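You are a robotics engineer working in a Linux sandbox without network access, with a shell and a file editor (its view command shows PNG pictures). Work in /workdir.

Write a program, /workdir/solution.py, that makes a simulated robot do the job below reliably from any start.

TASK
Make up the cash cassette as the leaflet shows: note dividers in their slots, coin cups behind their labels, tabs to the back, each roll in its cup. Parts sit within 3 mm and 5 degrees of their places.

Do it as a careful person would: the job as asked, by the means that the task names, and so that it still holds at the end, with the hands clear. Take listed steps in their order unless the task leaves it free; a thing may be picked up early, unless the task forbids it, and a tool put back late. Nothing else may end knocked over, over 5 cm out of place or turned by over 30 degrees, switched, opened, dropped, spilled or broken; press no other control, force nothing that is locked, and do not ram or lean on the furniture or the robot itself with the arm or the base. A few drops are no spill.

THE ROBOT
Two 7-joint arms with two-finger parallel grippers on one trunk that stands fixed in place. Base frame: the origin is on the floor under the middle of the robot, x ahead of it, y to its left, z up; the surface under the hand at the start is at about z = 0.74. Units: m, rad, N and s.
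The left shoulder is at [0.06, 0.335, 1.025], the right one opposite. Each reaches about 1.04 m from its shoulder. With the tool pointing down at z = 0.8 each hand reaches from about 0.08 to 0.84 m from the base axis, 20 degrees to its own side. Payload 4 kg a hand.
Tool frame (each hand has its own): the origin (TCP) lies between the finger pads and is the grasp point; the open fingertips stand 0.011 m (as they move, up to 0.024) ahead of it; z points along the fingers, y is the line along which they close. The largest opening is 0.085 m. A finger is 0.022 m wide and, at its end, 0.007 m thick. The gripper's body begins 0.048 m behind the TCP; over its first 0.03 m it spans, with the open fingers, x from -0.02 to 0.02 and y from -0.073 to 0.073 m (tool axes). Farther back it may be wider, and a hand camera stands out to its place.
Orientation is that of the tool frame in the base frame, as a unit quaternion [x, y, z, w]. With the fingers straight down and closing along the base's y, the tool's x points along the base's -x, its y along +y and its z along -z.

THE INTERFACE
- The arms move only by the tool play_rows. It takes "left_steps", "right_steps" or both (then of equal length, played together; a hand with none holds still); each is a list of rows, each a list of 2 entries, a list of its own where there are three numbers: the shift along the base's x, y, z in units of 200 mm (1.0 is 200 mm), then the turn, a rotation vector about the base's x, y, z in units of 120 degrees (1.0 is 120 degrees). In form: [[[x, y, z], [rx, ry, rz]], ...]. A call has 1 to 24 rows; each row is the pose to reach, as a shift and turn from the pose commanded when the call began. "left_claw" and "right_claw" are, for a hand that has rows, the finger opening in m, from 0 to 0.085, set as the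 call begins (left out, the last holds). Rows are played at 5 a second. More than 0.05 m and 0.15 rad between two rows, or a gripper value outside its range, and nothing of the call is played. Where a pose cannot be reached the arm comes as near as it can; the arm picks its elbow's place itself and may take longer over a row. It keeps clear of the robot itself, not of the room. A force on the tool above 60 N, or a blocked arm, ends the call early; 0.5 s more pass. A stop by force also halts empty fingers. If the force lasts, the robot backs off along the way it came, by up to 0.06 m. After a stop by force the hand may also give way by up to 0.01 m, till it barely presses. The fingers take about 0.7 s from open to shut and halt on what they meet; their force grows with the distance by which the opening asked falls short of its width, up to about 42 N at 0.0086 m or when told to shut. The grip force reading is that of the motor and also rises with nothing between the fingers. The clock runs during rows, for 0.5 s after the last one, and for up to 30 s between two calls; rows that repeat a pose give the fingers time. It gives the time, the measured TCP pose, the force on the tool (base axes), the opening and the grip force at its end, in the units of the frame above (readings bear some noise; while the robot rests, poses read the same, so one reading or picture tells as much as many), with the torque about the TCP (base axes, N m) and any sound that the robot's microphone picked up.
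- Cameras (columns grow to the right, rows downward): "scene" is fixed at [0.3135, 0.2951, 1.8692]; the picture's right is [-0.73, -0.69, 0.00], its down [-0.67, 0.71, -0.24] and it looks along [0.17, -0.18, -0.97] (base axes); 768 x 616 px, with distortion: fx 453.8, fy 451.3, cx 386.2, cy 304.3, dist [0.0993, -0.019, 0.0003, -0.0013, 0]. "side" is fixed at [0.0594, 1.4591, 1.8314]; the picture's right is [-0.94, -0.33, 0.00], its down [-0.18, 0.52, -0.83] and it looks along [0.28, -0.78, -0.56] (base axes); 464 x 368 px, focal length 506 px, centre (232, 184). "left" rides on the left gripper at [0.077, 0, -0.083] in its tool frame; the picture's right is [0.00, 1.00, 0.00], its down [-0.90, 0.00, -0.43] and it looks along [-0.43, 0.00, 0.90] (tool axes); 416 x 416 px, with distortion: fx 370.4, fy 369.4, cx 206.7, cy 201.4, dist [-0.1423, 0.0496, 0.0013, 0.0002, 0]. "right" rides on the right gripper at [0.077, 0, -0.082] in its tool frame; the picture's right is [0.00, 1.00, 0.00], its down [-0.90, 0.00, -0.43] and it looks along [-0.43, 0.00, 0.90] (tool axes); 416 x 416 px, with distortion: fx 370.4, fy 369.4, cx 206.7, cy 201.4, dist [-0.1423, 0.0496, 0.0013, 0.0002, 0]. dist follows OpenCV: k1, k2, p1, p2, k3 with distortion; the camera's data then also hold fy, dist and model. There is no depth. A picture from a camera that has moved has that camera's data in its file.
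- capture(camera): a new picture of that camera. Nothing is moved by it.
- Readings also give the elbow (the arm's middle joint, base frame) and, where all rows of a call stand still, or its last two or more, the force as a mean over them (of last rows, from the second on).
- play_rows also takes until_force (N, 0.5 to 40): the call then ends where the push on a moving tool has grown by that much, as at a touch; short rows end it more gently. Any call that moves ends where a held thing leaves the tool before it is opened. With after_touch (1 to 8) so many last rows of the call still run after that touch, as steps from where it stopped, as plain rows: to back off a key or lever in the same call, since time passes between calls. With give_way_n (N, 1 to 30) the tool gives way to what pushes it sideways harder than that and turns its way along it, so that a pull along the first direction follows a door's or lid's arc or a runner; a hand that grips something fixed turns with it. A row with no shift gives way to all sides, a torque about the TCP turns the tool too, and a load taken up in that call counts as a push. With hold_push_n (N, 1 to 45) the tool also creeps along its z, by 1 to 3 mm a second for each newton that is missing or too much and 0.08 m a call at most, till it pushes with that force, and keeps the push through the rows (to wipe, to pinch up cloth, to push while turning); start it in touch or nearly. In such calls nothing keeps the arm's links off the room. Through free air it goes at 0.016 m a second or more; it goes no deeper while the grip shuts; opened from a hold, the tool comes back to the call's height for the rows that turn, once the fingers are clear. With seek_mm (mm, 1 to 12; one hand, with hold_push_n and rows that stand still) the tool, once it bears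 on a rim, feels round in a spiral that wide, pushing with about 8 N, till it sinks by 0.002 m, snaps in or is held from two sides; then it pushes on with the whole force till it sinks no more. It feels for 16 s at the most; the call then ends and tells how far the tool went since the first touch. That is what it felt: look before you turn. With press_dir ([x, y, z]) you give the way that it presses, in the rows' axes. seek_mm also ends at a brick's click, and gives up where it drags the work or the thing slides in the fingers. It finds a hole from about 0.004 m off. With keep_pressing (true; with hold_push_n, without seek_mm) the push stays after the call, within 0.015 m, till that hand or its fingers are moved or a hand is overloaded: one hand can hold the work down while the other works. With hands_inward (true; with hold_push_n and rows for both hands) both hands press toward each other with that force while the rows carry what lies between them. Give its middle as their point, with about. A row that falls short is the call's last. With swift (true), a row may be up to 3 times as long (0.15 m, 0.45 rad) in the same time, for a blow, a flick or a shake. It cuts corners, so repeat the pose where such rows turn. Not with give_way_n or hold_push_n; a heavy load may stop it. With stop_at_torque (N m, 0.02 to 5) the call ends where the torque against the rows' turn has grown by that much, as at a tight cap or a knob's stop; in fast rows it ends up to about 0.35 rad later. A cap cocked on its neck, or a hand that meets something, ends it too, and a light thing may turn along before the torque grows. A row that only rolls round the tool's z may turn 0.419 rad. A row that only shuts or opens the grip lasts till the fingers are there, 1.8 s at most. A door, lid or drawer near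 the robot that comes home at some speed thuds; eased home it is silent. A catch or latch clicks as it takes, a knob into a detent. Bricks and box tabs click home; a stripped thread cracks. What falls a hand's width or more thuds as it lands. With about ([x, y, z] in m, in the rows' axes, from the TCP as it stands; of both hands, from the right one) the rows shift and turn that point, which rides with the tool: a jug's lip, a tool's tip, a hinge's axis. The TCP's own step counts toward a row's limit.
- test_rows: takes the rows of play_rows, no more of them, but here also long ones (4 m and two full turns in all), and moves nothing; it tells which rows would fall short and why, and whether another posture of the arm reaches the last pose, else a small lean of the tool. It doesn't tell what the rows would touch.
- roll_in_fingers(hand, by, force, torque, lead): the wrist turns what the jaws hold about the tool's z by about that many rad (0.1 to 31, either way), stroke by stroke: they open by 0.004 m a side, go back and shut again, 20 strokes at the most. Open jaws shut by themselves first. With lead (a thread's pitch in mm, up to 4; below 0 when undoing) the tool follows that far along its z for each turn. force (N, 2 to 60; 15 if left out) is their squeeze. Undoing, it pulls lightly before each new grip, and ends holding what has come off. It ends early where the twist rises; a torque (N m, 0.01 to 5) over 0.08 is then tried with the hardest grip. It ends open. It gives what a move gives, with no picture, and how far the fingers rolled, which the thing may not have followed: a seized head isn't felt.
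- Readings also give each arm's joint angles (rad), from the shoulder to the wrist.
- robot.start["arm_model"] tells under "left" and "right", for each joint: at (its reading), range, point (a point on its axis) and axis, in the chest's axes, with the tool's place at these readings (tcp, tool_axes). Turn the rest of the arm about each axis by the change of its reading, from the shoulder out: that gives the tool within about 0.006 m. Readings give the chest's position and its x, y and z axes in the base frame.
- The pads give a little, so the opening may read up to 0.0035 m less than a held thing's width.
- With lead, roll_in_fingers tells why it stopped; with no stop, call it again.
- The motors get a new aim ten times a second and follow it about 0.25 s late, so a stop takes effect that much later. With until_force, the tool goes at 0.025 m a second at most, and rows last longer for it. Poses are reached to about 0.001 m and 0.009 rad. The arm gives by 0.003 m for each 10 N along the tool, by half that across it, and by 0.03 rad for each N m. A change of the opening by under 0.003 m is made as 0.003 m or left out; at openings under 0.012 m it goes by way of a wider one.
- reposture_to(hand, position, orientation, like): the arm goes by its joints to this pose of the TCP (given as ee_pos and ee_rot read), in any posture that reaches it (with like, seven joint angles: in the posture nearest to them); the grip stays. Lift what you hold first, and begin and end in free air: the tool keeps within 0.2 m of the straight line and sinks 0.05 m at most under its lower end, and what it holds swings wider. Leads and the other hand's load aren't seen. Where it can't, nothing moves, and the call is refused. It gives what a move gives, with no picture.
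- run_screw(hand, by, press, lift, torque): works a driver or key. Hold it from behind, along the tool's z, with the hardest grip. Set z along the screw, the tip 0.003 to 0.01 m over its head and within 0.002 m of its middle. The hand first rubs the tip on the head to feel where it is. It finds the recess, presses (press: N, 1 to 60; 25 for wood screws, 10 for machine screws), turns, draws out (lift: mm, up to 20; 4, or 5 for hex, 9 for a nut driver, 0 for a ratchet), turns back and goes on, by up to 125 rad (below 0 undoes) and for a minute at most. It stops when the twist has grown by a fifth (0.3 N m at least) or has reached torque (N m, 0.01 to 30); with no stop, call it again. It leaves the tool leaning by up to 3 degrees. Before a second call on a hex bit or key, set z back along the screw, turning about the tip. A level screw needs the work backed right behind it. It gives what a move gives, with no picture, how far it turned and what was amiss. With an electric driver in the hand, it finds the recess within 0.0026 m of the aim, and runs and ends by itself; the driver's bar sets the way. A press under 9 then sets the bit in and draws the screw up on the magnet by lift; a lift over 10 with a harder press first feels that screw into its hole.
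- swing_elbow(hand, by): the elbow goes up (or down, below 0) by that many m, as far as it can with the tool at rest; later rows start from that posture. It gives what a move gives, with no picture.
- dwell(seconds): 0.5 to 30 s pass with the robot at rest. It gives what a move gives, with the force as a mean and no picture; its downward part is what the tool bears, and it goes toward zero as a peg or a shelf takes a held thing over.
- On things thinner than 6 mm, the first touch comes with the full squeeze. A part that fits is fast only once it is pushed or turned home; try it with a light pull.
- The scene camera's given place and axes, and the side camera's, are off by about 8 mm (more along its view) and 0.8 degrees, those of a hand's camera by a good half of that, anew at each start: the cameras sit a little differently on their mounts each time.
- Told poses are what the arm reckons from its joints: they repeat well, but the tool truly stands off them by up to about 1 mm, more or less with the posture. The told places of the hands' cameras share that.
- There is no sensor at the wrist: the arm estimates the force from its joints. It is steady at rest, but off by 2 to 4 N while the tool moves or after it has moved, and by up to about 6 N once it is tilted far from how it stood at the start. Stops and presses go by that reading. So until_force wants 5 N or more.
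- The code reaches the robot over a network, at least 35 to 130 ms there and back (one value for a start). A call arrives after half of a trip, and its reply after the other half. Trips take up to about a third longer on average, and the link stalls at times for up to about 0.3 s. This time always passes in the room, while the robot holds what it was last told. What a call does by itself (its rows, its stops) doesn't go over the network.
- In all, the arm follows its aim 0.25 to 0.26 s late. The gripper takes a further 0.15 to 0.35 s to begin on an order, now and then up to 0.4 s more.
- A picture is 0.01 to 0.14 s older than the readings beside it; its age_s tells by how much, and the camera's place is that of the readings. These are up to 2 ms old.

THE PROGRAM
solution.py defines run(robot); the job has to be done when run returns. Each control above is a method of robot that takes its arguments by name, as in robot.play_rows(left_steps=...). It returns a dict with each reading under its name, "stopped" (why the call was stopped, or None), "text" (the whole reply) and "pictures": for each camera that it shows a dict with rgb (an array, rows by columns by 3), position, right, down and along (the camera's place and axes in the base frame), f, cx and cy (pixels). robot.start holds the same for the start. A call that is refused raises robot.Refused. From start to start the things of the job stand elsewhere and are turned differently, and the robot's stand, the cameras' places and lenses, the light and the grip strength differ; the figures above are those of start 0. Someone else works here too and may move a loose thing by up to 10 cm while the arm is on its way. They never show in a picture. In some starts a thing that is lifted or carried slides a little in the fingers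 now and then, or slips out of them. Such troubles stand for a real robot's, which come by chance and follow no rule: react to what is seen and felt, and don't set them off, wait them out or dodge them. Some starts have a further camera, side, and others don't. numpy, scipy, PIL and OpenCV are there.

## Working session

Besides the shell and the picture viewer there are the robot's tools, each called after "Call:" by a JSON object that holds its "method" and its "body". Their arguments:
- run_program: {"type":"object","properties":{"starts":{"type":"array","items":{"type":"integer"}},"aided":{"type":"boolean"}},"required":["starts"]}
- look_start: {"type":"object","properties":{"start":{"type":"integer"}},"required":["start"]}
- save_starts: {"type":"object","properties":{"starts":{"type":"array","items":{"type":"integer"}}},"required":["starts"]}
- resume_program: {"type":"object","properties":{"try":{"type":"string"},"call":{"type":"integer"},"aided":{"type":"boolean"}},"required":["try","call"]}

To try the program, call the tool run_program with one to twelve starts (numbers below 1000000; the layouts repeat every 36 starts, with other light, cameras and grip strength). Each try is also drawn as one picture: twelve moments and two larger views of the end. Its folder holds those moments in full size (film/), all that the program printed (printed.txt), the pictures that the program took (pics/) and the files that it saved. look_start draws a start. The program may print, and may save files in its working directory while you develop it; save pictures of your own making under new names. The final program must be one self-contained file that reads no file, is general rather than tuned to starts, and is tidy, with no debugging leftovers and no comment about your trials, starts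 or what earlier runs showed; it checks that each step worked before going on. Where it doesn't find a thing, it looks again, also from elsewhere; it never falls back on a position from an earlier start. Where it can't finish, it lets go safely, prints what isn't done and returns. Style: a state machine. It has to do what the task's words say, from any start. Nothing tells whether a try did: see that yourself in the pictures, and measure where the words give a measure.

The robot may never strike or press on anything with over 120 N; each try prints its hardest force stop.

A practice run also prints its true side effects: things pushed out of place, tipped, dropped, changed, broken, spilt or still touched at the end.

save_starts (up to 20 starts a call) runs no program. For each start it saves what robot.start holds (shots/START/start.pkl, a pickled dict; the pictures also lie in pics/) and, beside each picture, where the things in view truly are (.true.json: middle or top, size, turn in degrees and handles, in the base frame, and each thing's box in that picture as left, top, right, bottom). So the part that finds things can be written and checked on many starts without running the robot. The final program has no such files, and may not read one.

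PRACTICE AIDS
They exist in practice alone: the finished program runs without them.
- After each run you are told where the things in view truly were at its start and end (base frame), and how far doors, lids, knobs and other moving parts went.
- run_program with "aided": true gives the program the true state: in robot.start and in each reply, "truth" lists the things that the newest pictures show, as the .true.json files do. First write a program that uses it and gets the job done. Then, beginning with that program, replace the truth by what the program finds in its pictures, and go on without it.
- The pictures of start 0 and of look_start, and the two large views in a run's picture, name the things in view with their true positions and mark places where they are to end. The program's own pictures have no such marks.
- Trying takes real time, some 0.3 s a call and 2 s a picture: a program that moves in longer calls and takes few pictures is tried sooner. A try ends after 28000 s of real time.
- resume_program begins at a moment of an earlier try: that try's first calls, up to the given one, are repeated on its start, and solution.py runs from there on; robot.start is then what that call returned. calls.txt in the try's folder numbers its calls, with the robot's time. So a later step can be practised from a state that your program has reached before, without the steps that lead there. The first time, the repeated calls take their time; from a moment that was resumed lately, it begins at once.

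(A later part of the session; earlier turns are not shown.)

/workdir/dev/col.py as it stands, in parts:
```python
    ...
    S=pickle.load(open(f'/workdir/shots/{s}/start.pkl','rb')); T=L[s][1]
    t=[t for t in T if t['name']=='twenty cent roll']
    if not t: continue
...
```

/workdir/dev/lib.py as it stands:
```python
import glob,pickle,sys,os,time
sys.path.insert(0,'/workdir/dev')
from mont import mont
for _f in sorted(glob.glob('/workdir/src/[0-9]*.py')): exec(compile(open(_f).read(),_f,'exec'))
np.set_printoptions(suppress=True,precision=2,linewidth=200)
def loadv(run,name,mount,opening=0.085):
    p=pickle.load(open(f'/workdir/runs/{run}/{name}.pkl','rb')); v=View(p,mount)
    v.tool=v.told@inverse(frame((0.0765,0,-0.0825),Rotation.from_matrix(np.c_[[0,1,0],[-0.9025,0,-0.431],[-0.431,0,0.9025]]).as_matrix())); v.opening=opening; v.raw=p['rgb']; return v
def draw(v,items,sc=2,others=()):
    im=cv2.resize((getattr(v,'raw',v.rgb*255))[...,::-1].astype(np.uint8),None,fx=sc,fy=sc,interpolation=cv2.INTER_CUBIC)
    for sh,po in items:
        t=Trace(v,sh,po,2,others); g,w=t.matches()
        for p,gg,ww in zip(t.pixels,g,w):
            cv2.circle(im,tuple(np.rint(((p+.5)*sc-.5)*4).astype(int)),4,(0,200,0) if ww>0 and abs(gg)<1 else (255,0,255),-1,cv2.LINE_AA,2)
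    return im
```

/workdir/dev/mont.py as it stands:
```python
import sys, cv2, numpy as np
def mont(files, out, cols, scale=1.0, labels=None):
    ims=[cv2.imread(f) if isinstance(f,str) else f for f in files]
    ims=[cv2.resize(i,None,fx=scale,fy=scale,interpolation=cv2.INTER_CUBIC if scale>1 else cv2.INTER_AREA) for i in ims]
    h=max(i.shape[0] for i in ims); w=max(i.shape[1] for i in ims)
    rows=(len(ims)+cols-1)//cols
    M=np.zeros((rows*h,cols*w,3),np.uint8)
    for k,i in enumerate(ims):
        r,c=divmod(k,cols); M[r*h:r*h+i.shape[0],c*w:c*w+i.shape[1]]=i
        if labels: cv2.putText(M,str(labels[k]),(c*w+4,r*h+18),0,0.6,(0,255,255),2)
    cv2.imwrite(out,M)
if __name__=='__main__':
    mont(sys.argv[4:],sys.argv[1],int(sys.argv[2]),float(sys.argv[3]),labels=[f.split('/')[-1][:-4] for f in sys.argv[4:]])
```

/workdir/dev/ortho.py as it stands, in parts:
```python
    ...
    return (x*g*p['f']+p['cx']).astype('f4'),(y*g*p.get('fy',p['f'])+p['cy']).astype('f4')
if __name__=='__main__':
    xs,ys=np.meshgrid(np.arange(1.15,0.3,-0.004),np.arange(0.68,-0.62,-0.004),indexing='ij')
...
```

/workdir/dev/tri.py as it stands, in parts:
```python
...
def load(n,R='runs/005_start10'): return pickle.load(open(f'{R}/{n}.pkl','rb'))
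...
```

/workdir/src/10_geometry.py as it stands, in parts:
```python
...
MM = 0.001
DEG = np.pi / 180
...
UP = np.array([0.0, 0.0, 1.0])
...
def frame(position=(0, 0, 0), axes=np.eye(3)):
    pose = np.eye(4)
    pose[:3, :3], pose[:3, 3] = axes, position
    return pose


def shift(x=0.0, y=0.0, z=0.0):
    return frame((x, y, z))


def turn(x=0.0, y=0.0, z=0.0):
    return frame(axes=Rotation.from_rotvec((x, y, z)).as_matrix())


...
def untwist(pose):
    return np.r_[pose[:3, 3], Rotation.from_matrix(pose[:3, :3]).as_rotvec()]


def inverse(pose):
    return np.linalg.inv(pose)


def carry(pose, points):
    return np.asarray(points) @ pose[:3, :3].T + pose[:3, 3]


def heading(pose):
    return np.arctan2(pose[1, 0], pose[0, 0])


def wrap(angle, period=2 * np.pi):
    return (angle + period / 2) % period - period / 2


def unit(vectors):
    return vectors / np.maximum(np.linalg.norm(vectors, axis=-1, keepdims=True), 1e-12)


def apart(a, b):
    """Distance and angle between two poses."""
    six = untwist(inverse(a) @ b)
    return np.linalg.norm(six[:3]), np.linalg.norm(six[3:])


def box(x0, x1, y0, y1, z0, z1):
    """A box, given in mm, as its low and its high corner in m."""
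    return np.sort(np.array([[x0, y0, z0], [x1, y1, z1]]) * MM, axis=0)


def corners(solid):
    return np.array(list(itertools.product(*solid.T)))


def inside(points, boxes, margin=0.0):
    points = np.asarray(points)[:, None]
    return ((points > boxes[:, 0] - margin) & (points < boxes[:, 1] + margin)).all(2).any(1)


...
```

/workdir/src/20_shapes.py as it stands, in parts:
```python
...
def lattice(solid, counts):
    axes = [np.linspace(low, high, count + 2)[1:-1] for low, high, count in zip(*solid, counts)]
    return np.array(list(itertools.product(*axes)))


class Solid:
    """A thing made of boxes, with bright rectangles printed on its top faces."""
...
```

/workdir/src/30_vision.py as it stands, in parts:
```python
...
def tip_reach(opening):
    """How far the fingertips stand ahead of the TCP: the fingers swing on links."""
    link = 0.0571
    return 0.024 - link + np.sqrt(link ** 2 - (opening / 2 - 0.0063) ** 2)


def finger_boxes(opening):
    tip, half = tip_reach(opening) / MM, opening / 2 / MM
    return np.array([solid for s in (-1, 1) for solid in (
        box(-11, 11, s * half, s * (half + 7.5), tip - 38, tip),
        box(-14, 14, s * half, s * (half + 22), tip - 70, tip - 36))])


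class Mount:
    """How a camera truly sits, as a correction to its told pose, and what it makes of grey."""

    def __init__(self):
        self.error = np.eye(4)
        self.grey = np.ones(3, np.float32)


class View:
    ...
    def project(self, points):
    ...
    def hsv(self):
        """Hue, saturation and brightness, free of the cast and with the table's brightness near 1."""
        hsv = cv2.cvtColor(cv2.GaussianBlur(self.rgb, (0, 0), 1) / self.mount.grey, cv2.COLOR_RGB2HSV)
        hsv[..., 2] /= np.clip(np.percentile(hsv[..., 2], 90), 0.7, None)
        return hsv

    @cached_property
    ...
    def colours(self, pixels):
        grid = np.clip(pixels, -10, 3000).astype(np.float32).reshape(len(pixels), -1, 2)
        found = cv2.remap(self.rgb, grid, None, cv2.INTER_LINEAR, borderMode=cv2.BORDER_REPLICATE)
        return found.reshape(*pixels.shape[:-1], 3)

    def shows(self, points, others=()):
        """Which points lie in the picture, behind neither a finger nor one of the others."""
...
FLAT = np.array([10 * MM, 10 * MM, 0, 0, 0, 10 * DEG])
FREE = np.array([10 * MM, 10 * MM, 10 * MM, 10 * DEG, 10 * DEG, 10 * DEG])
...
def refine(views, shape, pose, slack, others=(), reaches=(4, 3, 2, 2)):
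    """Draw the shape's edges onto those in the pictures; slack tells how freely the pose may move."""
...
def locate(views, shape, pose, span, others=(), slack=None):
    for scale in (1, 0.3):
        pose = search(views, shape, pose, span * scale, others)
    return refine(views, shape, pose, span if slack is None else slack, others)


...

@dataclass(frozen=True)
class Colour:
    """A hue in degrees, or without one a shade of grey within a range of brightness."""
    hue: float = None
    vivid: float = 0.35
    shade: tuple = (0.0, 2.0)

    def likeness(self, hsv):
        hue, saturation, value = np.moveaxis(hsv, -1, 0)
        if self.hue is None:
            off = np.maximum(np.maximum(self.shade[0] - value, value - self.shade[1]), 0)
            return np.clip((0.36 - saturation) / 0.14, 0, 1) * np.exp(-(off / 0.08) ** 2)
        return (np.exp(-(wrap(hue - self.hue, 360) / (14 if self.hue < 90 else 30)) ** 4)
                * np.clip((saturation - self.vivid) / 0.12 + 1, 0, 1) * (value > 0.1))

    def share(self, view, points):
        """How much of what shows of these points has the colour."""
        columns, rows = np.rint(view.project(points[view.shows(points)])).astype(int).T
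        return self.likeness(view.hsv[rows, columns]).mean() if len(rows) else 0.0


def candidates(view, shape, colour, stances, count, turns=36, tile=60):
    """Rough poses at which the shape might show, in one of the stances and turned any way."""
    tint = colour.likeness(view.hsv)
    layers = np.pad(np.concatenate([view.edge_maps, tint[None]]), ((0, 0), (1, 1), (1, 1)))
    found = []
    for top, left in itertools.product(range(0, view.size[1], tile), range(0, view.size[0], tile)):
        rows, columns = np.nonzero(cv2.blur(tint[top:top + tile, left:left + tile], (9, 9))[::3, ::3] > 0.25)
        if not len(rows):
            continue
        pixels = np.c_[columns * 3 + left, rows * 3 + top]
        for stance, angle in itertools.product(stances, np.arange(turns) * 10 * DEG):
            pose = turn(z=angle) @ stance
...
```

View /workdir/view/a.png

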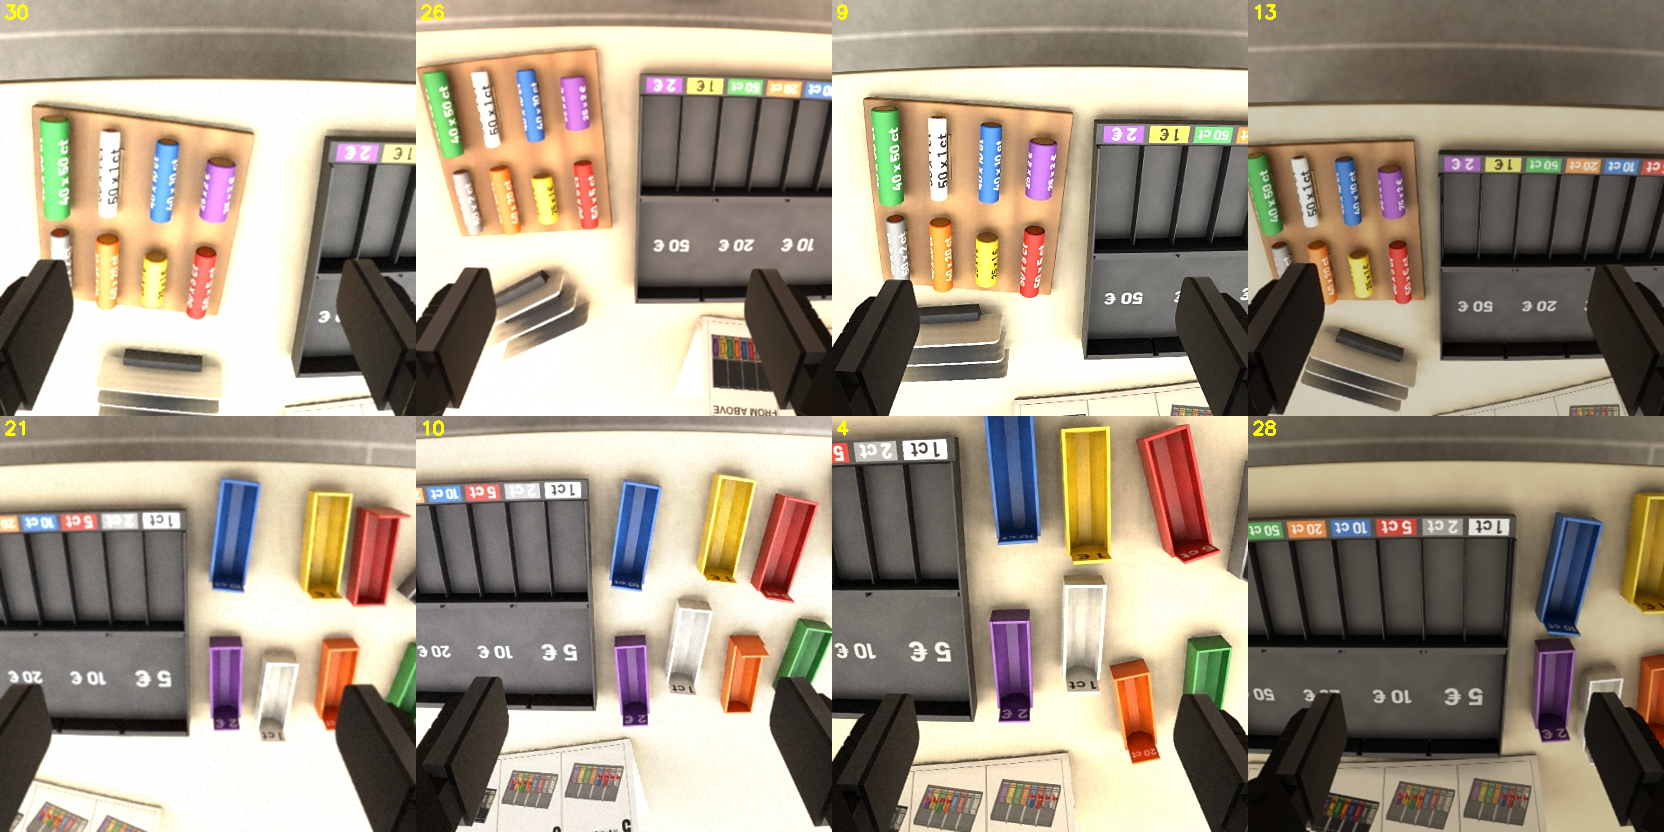

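```bash
cd /workdir/dev && cat > t.py <<'EOF'
from lib import *
cal=pickle.load(open('cal2.pkl','rb'))
for s in [10,22,31,9,35]:
    run=f'006_start{s}'
    for h in('left','right'):
        m=Mount();m.error,P=cal[s,h];o=[]
        for k in (0,1,2,3,5):
            v=loadv(run,f'{h}_c{k}',m);p=carry(P,lattice(box(0,60,-100,100,4,4),(9,15,1)));p=p[v.shows(p)]
            o.append('%.2f/%.2f'%(np.median(v.colours(v.project(p))),np.percentile(v.rgb.max(2),90)))
        v=loadv(run,f'{h}_c0',m); g=np.median(v.colours(v.project(carry(P,lattice(box(0,100,-160,160,4,4),(9,15,1))))),0); m.grey=g/g.mean()
        lab=[]
        for b in LABELS:
            px=np.rint(v.project(carry(P,lattice(b,(6,12,1))))).astype(int); lab.append('%.0f/%.1f/%.1f'%tuple(np.median(v.hsv[px[:,1],px[:,0]],0)))
        print(s,h,*o,'|',*lab)
EOF
python3 t.py
```

```text
10 left 0.46/0.99 0.49/0.96 0.49/0.67 0.50/0.95 0.52/1.00 | 54/0.0/0.7 73/0.0/0.5 4/0.4/0.9 211/0.4/1.0 39/0.4/1.0 129/0.3/0.9 62/0.5/0.9 278/0.3/0.9
10 right 0.39/0.90 0.42/0.80 0.45/0.76 0.41/0.91 0.41/0.94 | 39/0.0/0.6 185/0.0/0.9 4/0.4/1.0 213/0.4/1.0 31/0.5/1.1 128/0.3/0.9 57/0.6/1.0 277/0.3/0.9
22 left 0.48/0.94 0.48/0.89 0.35/0.55 0.45/0.80 0.43/0.86 | 25/0.1/1.0 32/0.0/1.0 5/0.4/1.0 207/0.3/0.9 32/0.4/1.1 122/0.2/0.9 51/0.5/1.0 293/0.3/0.9
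22 right 0.38/0.80 0.36/0.71 0.37/0.79 0.40/0.82 0.35/0.83 | 26/0.1/1.0 31/0.0/0.9 4/0.4/1.1 213/0.4/1.0 29/0.5/1.2 123/0.3/1.0 52/0.6/1.1 283/0.3/0.9
31 left 0.37/0.86 0.36/0.76 0.37/0.59 0.32/0.71 0.30/0.86 | 190/0.1/1.1 200/0.0/1.0 4/0.4/1.0 215/0.4/1.0 31/0.5/1.1 130/0.3/1.0 57/0.6/1.0 275/0.3/1.0
31 right 0.37/0.87 0.42/0.87 0.32/0.71 0.33/0.76 0.35/0.92 | 194/0.1/1.0 199/0.0/1.0 3/0.4/1.1 215/0.4/1.1 31/0.5/1.1 132/0.3/1.0 60/0.6/1.0 273/0.3/1.0
9 left 0.34/0.73 0.37/0.73 0.34/0.51 0.36/0.72 0.33/0.82 | 23/0.0/1.0 28/0.0/0.9 4/0.4/1.1 216/0.4/1.0 27/0.5/1.2 124/0.3/0.9 53/0.6/1.1 281/0.3/0.9
9 right 0.40/0.87 0.42/0.89 0.50/0.71 0.43/0.90 0.37/1.00 | 228/0.0/1.0 223/0.0/1.0 3/0.5/1.1 215/0.4/1.0 35/0.5/1.1 127/0.3/1.0 59/0.7/1.1 279/0.3/0.9
35 left 0.43/0.88 0.42/0.85 0.44/0.67 0.45/0.94 0.39/0.96 | 223/0.0/1.0 201/0.0/1.0 4/0.4/1.1 214/0.3/1.1 33/0.4/1.1 127/0.3/1.0 57/0.5/1.1 279/0.3/1.0
35 right 0.43/0.87 0.47/0.92 0.39/0.84 0.44/0.92 0.39/0.89 | 216/0.0/1.0 206/0.0/1.0 4/0.4/1.1 215/0.4/1.1 32/0.4/1.1 126/0.3/1.0 56/0.5/1.0 281/0.3/1.0
```

```bash
cd /workdir && python3 - <<'EOF'
import re
p='src/30_vision.py'; s=open(p).read()
s=s.replace('''        """Hue, saturation and brightness, free of the cast and with the table's brightness near 1."""
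        hsv = cv2.cvtColor(cv2.GaussianBlur(self.rgb, (0, 0), 1) / self.mount.grey, cv2.COLOR_RGB2HSV)
        hsv[..., 2] /= np.clip(np.percentile(hsv[..., 2], 90), 0.7, None)
        return hsv
''','''        """Hue, saturation and brightness, free of the cast and with the table's brightness near 1."""
        return cv2.cvtColor(cv2.GaussianBlur(self.rgb, (0, 0), 1) / self.mount.white, cv2.COLOR_RGB2HSV)
''')
s=s.replace('what it makes of grey','what it makes of white').replace('self.grey = np.ones','self.white = np.ones')
a=s.index('@dataclass(frozen=True)\nclass Colour'); b=s.index('    def share(self, view, points)')
s=s[:a]+'''@dataclass(frozen=True)
class Colour:
    """Ranges of hue (degrees), saturation and brightness."""
    hue: tuple = (0, 360)
    vivid: tuple = (0.33, 1.0)
    shade: tuple = (0.15, 2.0)

    def likeness(self, hsv):
        ranges = np.array([self.hue, self.vivid, self.shade], np.float32)
        beyond = np.abs(wrap(hsv - ranges.mean(1), 360)) - np.ptp(ranges, axis=1) / 2
        return np.exp(-((np.maximum(beyond, 0) / (5, 0.08, 0.08)) ** 2).sum(-1))

'''+s[b:]
open(p,'w').write(s)
p='src/10_geometry.py'; s=open(p).read()
s+='''

def raised(pose, height):
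    return shift(z=height) @ pose


def lean(pose):
    """The rotation vector by which the pose's z leans from the upright."""
    return unit(np.cross(UP, pose[:3, 2])) * np.arccos(np.clip(pose[2, 2], -1, 1))


def levelled(pose):
    return frame(pose[:3, 3]) @ turn(*-lean(pose)) @ frame(axes=pose[:3, :3])


class Bulk:
    """Sets of boxes, each set at its pose."""

    def __init__(self, parts):
        self.middles = np.vstack([carry(pose, boxes.mean(1)) for boxes, pose in parts])
        self.halves = np.vstack([np.ptp(boxes, axis=1) / 2 for boxes, _ in parts])
        self.axes = np.vstack([np.tile(pose[:3, :3].T, (len(boxes), 1, 1)) for boxes, pose in parts])

    def room(self, boxes, pose, sweep=np.zeros(3), enough=10 * MM):
        """The least gap to the boxes as they move from the pose by the sweep; below 0 they collide."""
        axes, halves = pose[:3, :3].T, np.ptp(boxes, axis=1) / 2
        between = self.middles[:, None] - carry(pose, boxes.mean(1)) - sweep / 2
        crossed = np.cross(self.axes[:, :, None], axes).reshape(-1, 9, 3)
        normals = np.concatenate([self.axes, np.broadcast_to(axes, self.axes.shape), unit(crossed + 1e-9)], 1)
        reach = (np.abs(normals @ self.axes.transpose(0, 2, 1)) @ self.halves[:, :, None]
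                 + np.abs(normals @ axes.T) @ halves.T + np.abs(normals @ sweep)[:, :, None] / 2)
        return min((np.abs(normals @ between.transpose(0, 2, 1)) - reach).max(1).min(), enough)
'''
open(p,'w').write(s)
EOF
cat > src/40_arm.py <<'EOF'


# ---------------------------------------------------------------- the arms

DOWN = np.diag([1.0, -1.0, -1.0, 1.0])  # fingers down, the camera on the far side
SHOULDER = np.array([0.06, 0.33, 1.025])
UPPER_ARM, FOREARM, WRIST_TO_TCP = 0.4208, 0.3143, 0.3095
JOINT_LIMITS = np.array([2.9, 2.1, 2.9, 2.42, 2.9, 1.95, 2.7])
FULL_STRETCH = 0.722
ELBOW_OUT = 35 * DEG
WIDE = 0.085
FAST, STEADY, SLOW, CREEP = 0.045, 0.025, 0.006, 0.002  # m per row
TOUCH = 8.0


def hand_boxes(opening):
    """Fingers, knuckles, body, camera and wrist, in the tool's frame."""
    knuckle = 33 + opening / 2 / MM
    return np.vstack([finger_boxes(opening), [
        box(-20, 20, -knuckle, knuckle, -95, -48), box(-40, 40, -45, 45, -140, -76),
        box(-65, 0, -25, 25, -145, -90), box(40, 102, -22, 22, -118, -74),
        box(-48, 80, -48, 48, -360, -140)]])


def attitude(spin=0.0, pitch=0.0):
    """The hand turned about the upright, its fingers pitched toward the side of its camera."""
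    return turn(z=spin) @ DOWN @ turn(y=pitch)


class Arm:
    def __init__(self, robot, name, readings):
        self.robot, self.name, self.readings = robot, name, readings
        self.side = 1 if name == "left" else -1
        self.mount = Mount()
        self.camera = inverse(self.pose) @ self.look().told
        self.rest = shift(0.36, 0.58 * self.side, 1.08) @ DOWN

    def read(self, what):
        return np.asarray(self.readings[f"{self.name}_{what}"], float)

    @property
    def pose(self):
        return frame(self.read("ee_pos"), Rotation.from_quat(self.read("ee_rot")).as_matrix())

    @property
    def opening(self):
        return float(self.read("gripper_width"))

    def look(self):
        picture = self.robot.capture(camera=self.name)["pictures"][self.name]
        return View(picture, self.mount, self.pose, self.opening)

    def wrist(self, pose):
        """The wrist as seen from the shoulder; the right arm is the left one's mirror image."""
        return carry(pose, (0, 0, -WRIST_TO_TCP)) * (1, self.side, 1) - SHOULDER

    def posture(self, pose):
        """The joint angles that reach the pose with the elbow up and out, or None."""
        wrist = self.wrist(pose)
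        stretch = np.linalg.norm(wrist)
        if not 0.2 < stretch < FULL_STRETCH:
            return None
        way = wrist / stretch
        out = unit(np.cross(UP, way))
        ahead = (UPPER_ARM ** 2 - FOREARM ** 2 + stretch ** 2) / (2 * stretch)
        elbow = way * ahead + np.sqrt(UPPER_ARM ** 2 - ahead ** 2) * (
            np.cross(way, out) * np.cos(ELBOW_OUT) + out * np.sin(ELBOW_OUT))
        joints, link = [], Rotation.identity()
        for bone in (elbow, wrist - elbow):
            x, y, z = link.inv().apply(unit(bone))
            joints += [np.arctan2(y, x), np.arccos(z)]
            link = link * Rotation.from_euler("ZY", joints[-2:])
        mirror = np.diag([1, self.side, 1])
        axes = link.as_matrix().T @ mirror @ pose[:3, :3] @ mirror
        joints += [np.arctan2(axes[1, 2], axes[0, 2]), np.arccos(np.clip(axes[2, 2], -1, 1)),
                   np.arctan2(-axes[2, 1], axes[2, 0])]
        joints[0] *= -1
        return np.array(joints) if np.all(np.abs(joints) < JOINT_LIMITS) else None

    def strain(self, pose):
        """0 for a pose that is reached with ease, about 1 for an awkward one, endless beyond reach."""
        joints = self.posture(pose)
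        if joints is None:
            return np.inf
        stretch = np.linalg.norm(self.wrist(pose))
        return np.maximum([(stretch - 0.69) / 0.03, (0.36 - stretch) / 0.06, abs(joints[4]) - 1.2,
                           (0.6 - joints[5]) / 0.3, (abs(joints[6]) - 1.5) / 1.2], 0).sum()

    def viewpoint(self, target, distance, spin, pitch):
        """The tool's pose at which the camera looks at the target from that far."""
        axes = attitude(spin, pitch)
        return shift(*(target - carry(axes @ self.camera, (0, 0, distance)))) @ axes

    def _play(self, poses, start, claw=None, **options):
        rows = [[((pose[:3, 3] - start[:3, 3]) / 0.2).tolist(),
                 (untwist(pose @ inverse(start))[3:] / (120 * DEG)).tolist()] for pose in poses]
        options[f"{self.name}_steps"] = rows
        if claw is not None:
            options[f"{self.name}_claw"] = float(claw)
        reply = self.robot.play_rows(**options)
        self.readings.update(reply)
        return not reply["stopped"]

    def _leg(self, start, goal, pace):
        """Eased rows from start to goal; the hand spins the way round that its last joint allows."""
        leans = [lean(pose @ DOWN) for pose in (start, goal)]
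        spins = [heading(levelled(pose @ DOWN)) for pose in (start, goal)]
        now, then = self.posture(start), self.posture(goal)
        rough = 0 if now is None or then is None else self.side * (now[6] - then[6])
        first = np.r_[start[:3, 3], leans[0][:2], spins[0]]
        change = np.r_[goal[:3, 3], leans[1][:2], spins[1]] - first
        change[5] = rough + wrap(change[5] - rough)
        rows = max(np.linalg.norm(change[:3]) / pace, np.linalg.norm(change[3:]) / min(0.125, 6 * pace))
        count = int(np.ceil(rows)) + 2
        speeds = np.minimum(np.minimum(np.arange(count), np.arange(count)[::-1]) + 1, 3)
        return [shift(*v[:3]) @ turn(*v[3:5]) @ attitude(v[5])
                for v in first + np.outer(np.cumsum(speeds) / speeds.sum(), change)]

    def move(self, *goals, pace=FAST, **options):
        """Go through the goals and come to rest; False where the arm was stopped or fell short."""
        start, poses = self.pose, []
        for before, goal in zip((start,) + goals, goals):
            if np.any(np.array(apart(before, goal)) > (0.1 * MM, 0.05 * DEG)):
                poses += self._leg(before, goal, pace)
        poses.append(goals[-1])
        for chunk in np.array_split(poses, np.ceil(len(poses) / 24)):
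            if not self._play(chunk, start, **options):
                return False
            start = chunk[-1]
            if np.any(np.array(apart(self.pose, start)) > (8 * MM, 3 * DEG)):
                return False
        return True

    def feel(self, *goals, pace=SLOW, force=TOUCH):
        """Move, but stop at a touch; True where the way was free."""
        return self.move(*goals, pace=pace, until_force=force)

    def set_fingers(self, opening):
        self._play([self.pose] * 2, self.pose, claw=opening)

    def straighten(self, pose):
        """Go to a pose in free air by the joints, so as to arrive in the usual posture."""
        self.readings.update(self.robot.reposture_to(
            hand=self.name, position=pose[:3, 3].tolist(), like=self.posture(pose).tolist(),
            orientation=Rotation.from_matrix(pose[:3, :3]).as_quat().tolist()))

    def is_twisted(self):
        usual = self.posture(self.pose)
        return usual is None or np.abs(self.read("joint angles") - usual)[[1, 3, 4, 5, 6]].max() > 0.5
EOF
cd dev && cat > t.py <<'EOF'
from lib import *
class Fake:
    def __init__(s,S): s.start=S
    def capture(s,camera): return s.start
for k in (0,1,5,9):
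    S=pickle.load(open(f'/workdir/shots/{k}/start.pkl','rb'))
    for h in('left','right'):
        a=Arm(Fake(S),h,dict(S)); print(k,h,a.read('joint angles'),a.posture(a.pose))
for h in('left','right'):
    a=Arm(Fake(S),h,dict(S)); print(a.posture(a.rest))
    for sp in (-150,-90,0,90,150): print(sp,a.posture(shift(.55,0,.8)@attitude(sp*DEG)))
t=time.time()
for i in range(1000): a.strain(a.rest)
print(time.time()-t,'ms'); print(attitude(0,25*DEG))
EOF
python3 t.py
```

```text
0 left [-0.03  0.57 -0.7   1.32  0.36  1.38  2.48] [-0.17  0.63 -0.99  1.34  0.52  1.44  2.34]
0 right [-0.48  0.53 -1.1   1.48  0.47  1.43  2.5 ] [-0.53  0.52 -1.18  1.5   0.48  1.44  2.48]
1 left [ 0.15  0.29 -0.43  1.43  0.12  1.44  2.56] [-0.31  0.48 -1.24  1.45  0.45  1.53  2.23]
1 right [-0.44  0.58 -1.13  1.47  0.53  1.42  2.43] [-0.46  0.54 -1.14  1.49  0.5   1.42  2.44]
5 left [-0.03  0.26 -0.56  1.52  0.14  1.41  2.6 ] [-0.48  0.45 -1.34  1.54  0.44  1.5   2.27]
5 right [-0.55  0.59 -1.27  1.47  0.56  1.49  2.43] [-0.55  0.51 -1.19  1.49  0.48  1.46  2.49]
9 left [ 2.34 -0.79  1.39  1.58  0.78  1.69  2.24] [-0.75  0.47 -1.31  1.56  0.46  1.47  2.56]
9 right [ 0.03  0.58 -0.68  1.27  0.36  1.41  2.47] [-0.11  0.64 -0.96  1.29  0.52  1.47  2.34]
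[-1.6   0.44 -1.37  1.53  0.43  1.52  0.23]
-150 [ 0.25  1.01 -0.73  1.26  0.68  1.12  1.58]
-90 [ 0.25  1.01 -0.73  1.26  0.68  1.12  0.53]
0 [ 0.25  1.01 -0.73  1.26  0.68  1.12 -1.04]
90 [ 0.25  1.01 -0.73  1.26  0.68  1.12 -2.61]
150 [ 0.25  1.01 -0.73  1.26  0.68  1.12  2.63]
[-1.6   0.44 -1.37  1.53  0.43  1.52  0.23]
-150 [ 0.25  1.01 -0.73  1.26  0.68  1.12  2.63]
-90 [ 0.25  1.01 -0.73  1.26  0.68  1.12 -2.61]
0 [ 0.25  1.01 -0.73  1.26  0.68  1.12 -1.04]
90 [ 0.25  1.01 -0.73  1.26  0.68  1.12  0.53]
150 [ 0.25  1.01 -0.73  1.26  0.68  1.12  1.58]
0.12330937385559082 ms
[[ 0.91  0.    0.42  0.  ]
 [ 0.   -1.    0.    0.  ]
 [ 0.42  0.   -0.91  0.  ]
 [ 0.    0.    0.    1.  ]]
```

```bash
cd /workdir && cat > src/50_things.py <<'EOF'


# ---------------------------------------------------------------- the things and how to hold them

COINS = ("1 ct", "2 ct", "5 ct", "10 ct", "20 ct", "50 ct", "1 euro", "2 euro")
HUES = ((-10, 9), (200, 232), (15, 36), (105, 150), (42, 68), (262, 305))  # from 5 ct upward
NEUTRAL = (0.0, 0.2)
DARK = Colour(vivid=NEUTRAL, shade=(0.0, 0.6))
CUP_COLOURS = [Colour(vivid=NEUTRAL, shade=(0.72, 2.0)), Colour(vivid=NEUTRAL, shade=(0.28, 0.62)),
               *map(Colour, HUES)]
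ROLL_COLOURS = [Colour(vivid=NEUTRAL, shade=(0.95, 2.0)), Colour(vivid=NEUTRAL, shade=(0.5, 0.95)),
                *map(Colour, HUES[:2]), Colour((20, 48), (0.42, 1.0), (0.9, 2.0)), *map(Colour, HUES[3:])]
AHEAD, LEFT = np.eye(3)[:2]
HALF_TURN = turn(z=np.pi)
PITCHES = (0, 8, -8, 16, -16, 24, -24, 32, -32, 40, -40)


@dataclass
class Grasp:
    pose: np.ndarray  # of the tool, in the frame of the thing
    width: float
    opening: float
    cost: float


def pinches(tip, closing, width, opening, cost=0.0, approach=-UP, pitches=PITCHES):
    """Grasps that close along a line, with the fingers' foremost corner as deep as the tip (all in mm)."""
    for across, pitch in itertools.product((closing, -closing), pitches):
        middle = (np.array(tip) - approach * 11 * abs(np.sin(pitch * DEG))) * MM
        pose = frame(middle, np.c_[np.cross(across, approach), across, approach]) @ turn(y=pitch * DEG)
        yield Grasp(pose @ shift(z=-tip_reach(width * MM)), width * MM, opening * MM,
                    cost + (abs(pitch) + max(-pitch, 0) / 2) / 30)


class Thing:
    """A part that has a seat in the cassette."""
    hand = "right"
    turns = 18      # steps of 10 degrees until it looks the same again
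    drop = 0.0      # from how high above its seat it may be let go
    sure = 0.7      # the share of its edges that has to agree with a picture

    def __init__(self, name, shape, colour, seat):
        self.name, self.shape, self.colour, self.seat = name, shape, colour, seat
        self.pose, self.missing, self.seated, self.tries = None, True, False, 0

    def twins(self, pose):
        """The poses that are as good as this one."""
        return [pose, pose @ HALF_TURN]

    def rivals(self, pose):
        """The poses that a picture may pass off as this one."""
        return [pose]

    def fit(self, views, pose, span, others, slack=None):
        fits = [locate(views, self.shape, rival, span, others, slack) for rival in self.rivals(pose)]
        return max(fits, key=lambda fit: fit.quality + 0.015 * (fit is fits[0]))

    def tint(self, view, pose):
        return self.colour.share(view, carry(pose, self.shape.core))

    def foot(self, pose):
        return carry(pose, corners(self.shape.bounds))[:, 2].min()

    def off_seat(self):
        return min((apart(seat, self.pose) for seat in self.twins(self.seat)), key=lambda off: off[1])


class Divider(Thing):
    sure = 0.6

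    def __init__(self, name, seat):
        super().__init__(f"{name} note divider", DIVIDER, Colour(vivid=NEUTRAL, shade=(0.55, 2.0)), seat)
        self.stances = [turn(x=np.pi / 2)]

    def grasps(self):
        for x in (0, 15, -15, 30, -30):
            yield from pinches((x, 0, -4), LEFT, 3, 18, abs(x) / 40)


class Cup(Thing):
    hand = "left"
    turns = 36
    drop = 12 * MM

    def __init__(self, coin, seat):
        super().__init__(f"{COINS[coin]} cup", CUP, CUP_COLOURS[coin], seat)
        self.stances = [np.eye(4)]

    def twins(self, pose):
        return [pose]

    def rivals(self, pose):
        return [pose, pose @ HALF_TURN]

    def grasps(self):
        for x, y in itertools.product((0, 20, -20), (18.7, -18.7)):
            yield from pinches((x, y, RIM - 10.5), LEFT, 2.5, 13, abs(x) / 50)
        yield from pinches((53.7, 0, TAB - 20), AHEAD, 2.5, 13, 1.0)
        yield from pinches((-53.7, 0, RIM - 10), AHEAD, 2.5, 13, 2.0)


class Roll(Thing):
    drop = 32 * MM

    def __init__(self, coin, cup):
        shape = ROLLS[coin]
        super().__init__(f"{COINS[coin]} roll", shape, ROLL_COLOURS[coin],
                         cup.seat @ shift(z=3 * MM + shape.radius))
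        self.cup, self.stances = cup, [np.eye(4)]

    def fit(self, views, pose, span, others, slack=None):
        no_rolling = np.array([1, 1, 1, 0, 1, 1])
        return super().fit(views, pose, span * no_rolling, others, (span if slack is None else slack) * no_rolling)

    def grasps(self):
        diameter = 2 * self.shape.radius / MM
        for pitch in PITCHES:
            depth = min(4.5 + abs(pitch) / 8, diameter / 2 - 2.5)
            yield from pinches((0, 0, -depth), LEFT, diameter, diameter + 9, pitches=[pitch])
EOF
cat > src/60_scene.py <<'EOF'


# ---------------------------------------------------------------- what is known of the table

TABLE_TOP = np.array([box(-2000, 2000, -2000, 2000, -100, 0)])
LEAFLET = np.array([box(0, 300, -215, 360, 0, 300)])  # all the room that it may take up
LEAFLET_FOOT = shift(180 * MM) @ turn(y=18 * DEG)
MAT_CELL = np.array([box(-55, 55, -26, 26, 0, 8.5)])
ON_MAT = 9.7 * MM
SNUG = np.array([2 * MM, 2 * MM, 1.5 * MM, 0.4 * DEG, 0.4 * DEG, 0.4 * DEG])


def loaded_rack(slots):
    return Solid([*RACK.boxes, *(carry(slot, DIVIDER.boxes[0]) for slot in slots)])


class Scene:
    def __init__(self, cassette, bays):
        self.cassette = cassette
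        dividers = [Divider(name, cassette @ shift(SLOT_MIDDLE * MM, y * MM, (FLOOR + 24) * MM))
                    for name, y in zip(("right", "middle", "left"), SLOT_SIDES[::-1])]
        cups = [Cup(coin, cassette @ shift(BAY_MIDDLE * MM, BAY_SIDES[bay] * MM, FLOOR * MM))
                for coin, bay in enumerate(bays)]
        self.things = dividers + cups + [Roll(coin, cup) for coin, cup in enumerate(cups)]
        self.racked = dict(zip(dividers, RACK_SLOTS))
        self.rack = self.rack_home = None
        self.rack_missing = True
        self.mat = []

    def parts(self, *without):
        """The shapes that may hide something, with their poses."""
        parts = [(thing.shape, thing.pose) for thing in self.things
                 if thing.pose is not None and thing not in without]
        if self.rack is not None and RACK not in without:
            parts.append((RACK, self.rack))
        return parts if CASSETTE in without else parts + [(CASSETTE, self.cassette)]

    def bulk(self, *without):
        """All that a hand has to keep clear of."""
        return Bulk([(shape.boxes, pose) for shape, pose in self.parts(*without)]
                    + [(MAT_CELL, pose) for pose in self.mat]
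                    + [(RIBS.boxes, self.cassette), (TABLE_TOP, self.cassette),
                       (LEAFLET, self.cassette @ LEAFLET_FOOT)])

    def anchor(self, view, *held):
        """Shift a view so that the cassette shows in its known place, and give that shift."""
        fit = refine([view], CASSETTE, self.cassette, SNUG, self.parts(CASSETTE) + list(held), (5, 3, 2, 2))
        if fit.quality < 0.45 or apart(fit.pose, self.cassette)[0] > 4 * MM:
            return np.eye(4)
        correction = self.cassette @ inverse(fit.pose)
        view.told, view.tool = correction @ view.told, correction @ view.tool
        return correction

    def update(self, view, things):
        """Follow those of the things that should show in the view, and look for the missing ones."""
        if any(thing in self.racked for thing in things):
            self.follow_rack(view)
        things = [thing for thing in things if thing not in self.racked]
        for thing in things:
            if thing.pose is not None and view.shows(carry(thing.pose, thing.shape.core)).all():
                fit = thing.fit([view], thing.pose, FLAT * 0.6, self.parts(thing))
                thing.missing = fit.quality < thing.sure - 0.08 or thing.tint(view, fit.pose) < 0.25
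                if not thing.missing:
                    thing.pose = fit.pose
        sightings = [(merit, thing, pose) for thing in things if thing.missing
                     for merit, pose in self._sightings(view, thing)]
        for _, thing, pose in sorted(sightings, key=lambda sighting: -sighting[0]):
            if thing.missing and self._is_vacant(thing, pose):
                thing.pose, thing.missing = pose, False
                if isinstance(thing, Roll) and not thing.tries:
                    self.mat.append(shift(*pose[:2, 3], TABLE) @ turn(z=heading(pose)))

    def _sightings(self, view, thing):
        ground = TABLE + ON_MAT * isinstance(thing, Roll)
        stances = [raised(stance, ground - thing.foot(stance)) for stance in thing.stances]
        known = [(other.shape, other.pose) for other in self.things if not other.missing]
        for pose in candidates(view, thing.shape, thing.colour, stances, 5, thing.turns, known):
            fit = thing.fit([view], pose, FLAT * 0.7, known)
            tint = thing.tint(view, fit.pose)
            if fit.quality > thing.sure and fit.share > 0.7 and tint > 0.3:
                yield fit.quality * (0.5 + tint), fit.pose

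    def _is_vacant(self, thing, pose):
        ahead, aside, _ = carry(inverse(self.cassette), pose[:3, 3])
        return -0.2 < ahead < 0.4 and abs(aside) < 0.75 and not any(
            inside(carry(inverse(other.pose) @ pose, thing.shape.core), other.shape.bounds[None]).mean() > 0.3
            for other in self.things if not other.missing)

    def follow_rack(self, view):
        """Find the rack by its outline with the dividers that stand in it."""
        shape, others = loaded_rack(self.racked.values()), self.parts(RACK, *self.racked)
        fits = [] if self.rack is None else [locate([view], shape, self.rack, FLAT, others)]
        if not fits or fits[0].quality < 0.72:
            fits += [locate([view], shape, pose, FLAT * 0.7, others)
                     for pose in candidates(view, shape, DARK, [shift(z=TABLE) @ HALF_TURN], 5, 18, others)]
        fits = [fit for fit in fits if fit.share > 0.7 and fit.quality > 0.6]
        self.rack_missing = not fits
        if fits:
            self.rack = max(fits, key=lambda fit: fit.quality).pose
        for divider, slot in self.racked.items():
            divider.missing = self.rack_missing
            if fits:
                divider.pose = self.rack @ slot


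def find_cassette(view):
    span = np.array([15 * MM, 15 * MM, 15 * MM, 0, 0, 6 * DEG])
    fits = [locate([view], CASSETTE, pose, span, slack=FREE)
            for pose in candidates(view, CASSETTE, DARK, [shift(z=TABLE)], 3, 36, tile=140)]
    if fits:
        best = max(fits, key=lambda fit: fit.quality)
        fits += [locate([view], CASSETTE, best.pose @ shift(y=y * MM), span / 2, slack=FREE) for y in (44, -44)]
    fits = [fit for fit in fits if fit.quality > 0.55 and fit.share > 0.4]
    return max(fits, key=lambda fit: fit.quality).pose if fits else None


def white_of(view, cassette):
    """The colour of white: its cast from the cassette's grey floor, its brightness from the table."""
    floor = carry(cassette, lattice(box(0, 100, -160, 160, FLOOR, FLOOR), (9, 15, 1)))
    grey = np.median(view.colours(view.project(floor)), 0)
    return (grey * np.percentile((view.rgb / grey).max(2), 90)).astype(np.float32)


def read_labels(views, cassette):
    """For each coin its bay. The labels have the cups' colours; of the two pale ones, 1 ct has dark print."""
    costs = []
    for label in LABELS:
        points = carry(cassette, lattice(label, (9, 21, 1)))
        paper = np.abs(np.arange(len(points)) % 21 - 10) > 8
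        view = max(views, key=lambda view: view.shows(points).mean() - apart(view.pose, cassette)[0] / 10)
        rgb = view.colours(view.project(points)) / view.mount.white
        hue, saturation, _ = cv2.cvtColor(rgb.mean(0)[None, None], cv2.COLOR_RGB2HSV)[0, 0]
        ink = rgb.mean(1).reshape(9, 21)[2:7, 4:17].mean() / rgb[paper].mean() - 1
        costs.append([saturation * 5 + ink, saturation * 5 - ink]
                     + [abs(wrap(hue - np.mean(hues), 360)) / 30 * min(saturation * 5, 1) for hues in HUES])
    return linear_sum_assignment(np.transpose(costs))[1]
EOF
python3 - <<'EOF'
p='/workdir/src/30_vision.py'; s=open(p).read()
s=s.replace('''def candidates(view, shape, colour, stances, count, turns=36, tile=60):
    """Rough poses at which the shape might show, in one of the stances and turned any way."""
    tint = colour.likeness(view.hsv)
''','''def candidates(view, shape, colour, stances, count, turns, known=(), tile=60):
    """Rough poses beside the known things at which the shape might show, in one of the stances."""
    tint = colour.likeness(view.hsv).astype(np.float32)
    for other, pose in known:
        outline = view.project(carry(pose, np.vstack([corners(solid) for solid in other.boxes])))
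        cv2.fillConvexPoly(tint, cv2.convexHull(np.clip(outline, -3000, 3000).astype(np.int32)), 0)
''')
open(p,'w').write(s)
EOF
cat > src/70_planning.py <<'EOF'


# ---------------------------------------------------------------- planning

HOVER = 45 * MM                # above a grasp, for the last look
CARRY_HEIGHT = TABLE + 0.068   # of a load's foot: above the tabs and the dividers
CLEAR_HEIGHT = TABLE + 0.10    # of an empty hand's TCP
GAP = 0.8 * MM


@dataclass
class Plan:
    arm: Arm
    grasp: Grasp
    goal: np.ndarray
    cost: float


def grasping_boxes(grasp):
    return np.vstack([hand_boxes(grasp.opening), finger_boxes(grasp.width)])


def release_height(bulk, boxes, tool, most):
    """How far above that pose the hand has to stay to be clear of everything, or None."""
    for height in np.arange(0, most + 1e-6, 0.5 * MM):
        if bulk.room(boxes, raised(tool, height), UP * HOVER) > GAP:
            return height
    return None


def plan_move(arm, thing, pose, goals, bulk):
    """The easiest grasp by which the arm can take the thing at the pose and leave it at one of the goals."""
    def strain(place, grasp):
        tool = place @ grasp.pose
        return max(arm.strain(tool), arm.strain(raised(tool, max(CARRY_HEIGHT - thing.foot(place), HOVER))))

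    options = [Plan(arm, grasp, goal, grasp.cost + taking + strain(goal, grasp))
               for grasp in thing.grasps() for taking in [strain(pose, grasp)] if taking < np.inf
               for goal in goals]
    itself, best = Bulk([(thing.shape.boxes, np.eye(4))]), None
    for plan in sorted(options, key=lambda plan: plan.cost):
        if plan.cost >= (best.cost if best else np.inf):
            break
        grasp, boxes = plan.grasp, grasping_boxes(plan.grasp)
        room = bulk.room(boxes, pose @ grasp.pose, UP * HOVER, enough=4 * MM)
        if room < GAP or itself.room(hand_boxes(grasp.opening), grasp.pose) < GAP:
            continue
        height = release_height(bulk, boxes, plan.goal @ grasp.pose, thing.drop)
        if height is not None:
            plan.cost += (4 * MM - room) / (3 * MM) + height / (6 * MM)
            if not best or plan.cost < best.cost:
                best = plan
    return best


@dataclass
class Shove:
    """Two spread fingers go down beside the rack, then drive it ahead of them along an arc."""
    path: list
    opening: float
    end: np.ndarray


def arc(rack, length, angle):
    """The rack's poses along an arc that begins across its slots; its y points away from the robot."""
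    return [rack @ turn(z=angle * part / 2) @ shift(y=length * part * np.sinc(angle * part / 2 / np.pi))
            @ turn(z=angle * part / 2) for part in np.linspace(0, 1, 5)]


def shoves(arm, scene, poses, pull, aside):
    """The ways to pull the rack by its farthest divider, or to push it by its body, through the poses."""
    others = scene.bulk(RACK, *scene.racked)
    for pitch, height in itertools.product(np.arange(0, 51, 5) * DEG, (0,) if pull else (4 * MM, 10.5 * MM)):
        if pull:
            opening, back = WIDE, 9 * MM
            edge = (aside, max(slot[1, 3] for slot in scene.racked.values()) + 1.5 * MM, 53 * MM)
            touch = (-11 * MM, 0, tip_reach(opening) - 16 * MM)
        else:
            opening, back = 0.074, -4 * MM
            edge = (0, RACK.bounds[0, 1], height + 22 * MM * np.sin(pitch))
            touch = (11 * MM, 0, tip_reach(opening))
            if edge[2] > RACK.bounds[1, 2] - 2.5 * MM:
                continue
        hold = frame(edge) @ attitude(np.pi / 2, pitch) @ inverse(frame(touch))
        path = [pose @ hold for pose in [poses[0] @ shift(y=back)] + poses]
        if all(arm.strain(raised(tool, lift)) < 1 for tool in path for lift in (0, 0.08)) and all(
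                others.room(hand_boxes(opening), tool, UP * HOVER) > 1.5 * MM for tool in path):
            yield Shove(path, opening, poses[-1])


def plan_pull(arm, scene):
    """The least pull that brings the dividers in the rack within reach, or else nearest to it."""
    others, boxes = scene.bulk(RACK, *scene.racked), loaded_rack(scene.racked.values()).boxes
    options = [(length * MM, angle * DEG) for length in range(10, 121, 5) for angle in range(-60, 61, 5)
               if abs(angle * DEG) * 33 <= length]
    for length, angle in sorted(options, key=lambda option: np.hypot(option[0] / 0.05, option[1] / 0.4)):
        poses = arc(scene.rack, -length, angle)
        if any(others.room(boxes, raised(pose, 2.5 * MM)) < 2 * MM for pose in poses[1:]):
            continue
        short = arc(scene.rack, 7 * MM - length, angle * 0.85)[-1]
        if all(plan_move(arm, divider, short @ slot, divider.twins(divider.seat), others)
               for divider, slot in reversed(scene.racked.items())):
            aside = np.clip(-angle / length * 0.0015, -25 * MM, 25 * MM)
            for shove in shoves(arm, scene, poses, True, aside):
                return shove
    return None


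def rack_astray(scene, rack):
    """How far the rack is from where it was found: 1 is 5 cm or 30 degrees."""
    return np.linalg.norm(np.array(apart(rack, scene.rack_home)) / (0.05, 30 * DEG))


def plan_push(arm, scene):
    """The push that brings the empty rack nearest to where it was found."""
    options = [arc(scene.rack, length * MM, angle * DEG) for length in range(10, 141, 5)
               for angle in range(-60, 61, 3) if abs(angle * DEG) * 55 <= length]
    for poses in sorted(options, key=lambda poses: rack_astray(scene, poses[-1]))[:60]:
        if rack_astray(scene, poses[-1]) < rack_astray(scene, scene.rack) - 0.1:
            for shove in shoves(arm, scene, poses, False, 0):
                return shove
    return None
EOF
cd dev && cat > sim.py <<'EOF'
from lib import *
L=pickle.load(open('/workdir/dev/lay.pkl','rb'))
class Fake:
    def __init__(s,S): s.start=S
    def capture(s,camera): return s.start
S=pickle.load(open(f'/workdir/shots/0/start.pkl','rb'))
arms={h:Arm(Fake(S),h,dict(S)) for h in('left','right')}
import json
def truth(k):
    T={}
    for f in glob.glob(f'/workdir/shots/{k}/pics/*.true.json'):
        for t in json.load(open(f))['things']: T[t['name'],tuple(t['centre'])]=t
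    return list(T.values())
N=['one cent','two cent','five cent','ten cent','twenty cent','fifty cent','one euro','two euro']
def make(k):
    T=truth(k); c=L[k][0][:3,3].copy()
    fix={2:(-.145,-.07),5:(-.13,0),8:(-.07,-.01),26:(-.13,-.01),33:(-.08,-.01),14:(-.02,-.01)}.get(k,(0,0)); c[:2]+=fix
    c[0]=min((.5786,.6286,.6786),key=lambda x:abs(x-c[0]))
    sc=Scene(shift(c[0],c[1],TABLE),range(8))
    D=sorted([t for t in T if t['name']=='note divider'],key=lambda t:t['centre'][0])
    sc.rack=sc.rack_home=shift(*np.mean([d['centre'][:2] for d in D],0),TABLE)@turn(z=D[0]['yaw']*DEG)
    for d,s in sc.racked.items(): d.pose=sc.rack@s
    for i,n in enumerate(N):
        t=[t for t in T if t['name']==n+' cup']
        if t: sc.things[3+i].pose=shift(*t[0]['centre'][:2],TABLE)@turn(z=(t[0]['yaw']+90)*DEG)
    grid={2:(1,1.5),6:(1,.5),4:(1,-.5),1:(1,-1.5),7:(-1,1.5),3:(-1,.5),0:(-1,-.5),5:(-1,-1.5)}
    i,t=[(i,t) for i in range(8) for t in T if t['name']==N[i]+' roll'][0]
    M=shift(*t['centre'][:2],TABLE)@turn(z=(t['yaw']+90)*DEG)@shift(-grid[i][0]*.056,-grid[i][1]*.05)
    for i in range(8):
        p=M@shift(grid[i][0]*.056,grid[i][1]*.05); sc.mat.append(p); sc.things[11+i].pose=raised(p,ON_MAT+ROLLS[i].radius)
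    return sc
def desc(t,p):
    if not p: return 'NONE'
    g=p.grasp.pose; tip=carry(g,(0,0,.024))/MM
    return '%.0f,%.0f/p%.0f/s%.0f>%.0f/%.1f'%(tip[0],tip[1],np.arcsin(g[2,0])/DEG,heading(t.pose@g)/DEG,heading(p.goal@g)/DEG,p.cost)
if __name__=='__main__':
  for k in map(int,sys.argv[1:]) if len(sys.argv)>1 else range(36):
    t0=time.time(); sc=make(k); o=[]
    for t in sc.things:
        if t.pose is None: t.pose=t.seat; continue
        a=arms[t.hand]; p=plan_move(a,t,t.pose,t.twins(t.seat),sc.bulk(t))
        if not p and t in sc.racked:
            s=plan_pull(a,sc)
            if s:
                o.append('PULL %.0f/%.0f'%tuple(np.array(apart(sc.rack,s.end))/(MM,DEG))); sc.rack=s.end
                for d,sl in sc.racked.items(): d.pose=sc.rack@sl
                p=plan_move(a,t,t.pose,t.twins(t.seat),sc.bulk(t))
        if not p or p.cost>(7.5 if isinstance(t,Roll) else 2.6): o.append(t.name.replace(' ','')[:7]+':'+desc(t,p))
        t.pose=t.seat; sc.racked.pop(t,None)
    if rack_astray(sc,sc.rack)>.5:
        s=plan_push(arms['right'],sc); o.append('PUSH %.1f>%s'%(rack_astray(sc,sc.rack),s and '%.1f'%rack_astray(sc,s.end)))
    print(k,*o,'%.0fs'%(time.time()-t0))
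EOF
python3 sim.py
```

```text
0 3s
1 PULL 64/25 PUSH 1.5>0.1 4s
2 5ctroll:NONE 1euroro:NONE 2euroro:NONE 2s
3 PULL 10/5 3s
4 leftnot:NONE 6s
5 3s
6 3s
7 3s
8 3s
9 PULL 20/30 leftnot:15,0/p40/s65>-0/2.7 1ctroll:0,0/p-40/s174>180/8.8 PUSH 1.1>0.2 3s
10 3s
11 PULL 15/5 3s
12 PULL 10/10 3s
13 leftnot:30,0/p40/s67>-0/3.9 3s
14 3s
15 PULL 10/5 3s
16 3s
17 middlen:15,0/p32/s65>-0/3.7 PULL 10/5 leftnot:-0,0/p40/s60>-0/2.7 2s
18 3s
19 3s
20 PULL 30/10 PUSH 0.7>0.0 4s
21 3s
22 PULL 34/45 PUSH 1.6>None 4s
23 PULL 30/20 PUSH 0.9>0.0 3s
24 3s
25 PULL 10/10 3s
26 3s
27 3s
28 middlen:30,0/p24/s-60>0/2.8 PULL 35/5 PUSH 0.7>0.0 4s
29 PULL 10/5 3s
30 PULL 30/35 PUSH 1.3>0.1 4s
31 PULL 20/5 3s
32 3s
33 3s
34 leftnot:-0,0/p40/s72>-0/2.8 3s
35 PULL 10/10 leftnot:-0,0/p40/s54>-0/2.6 3s
```

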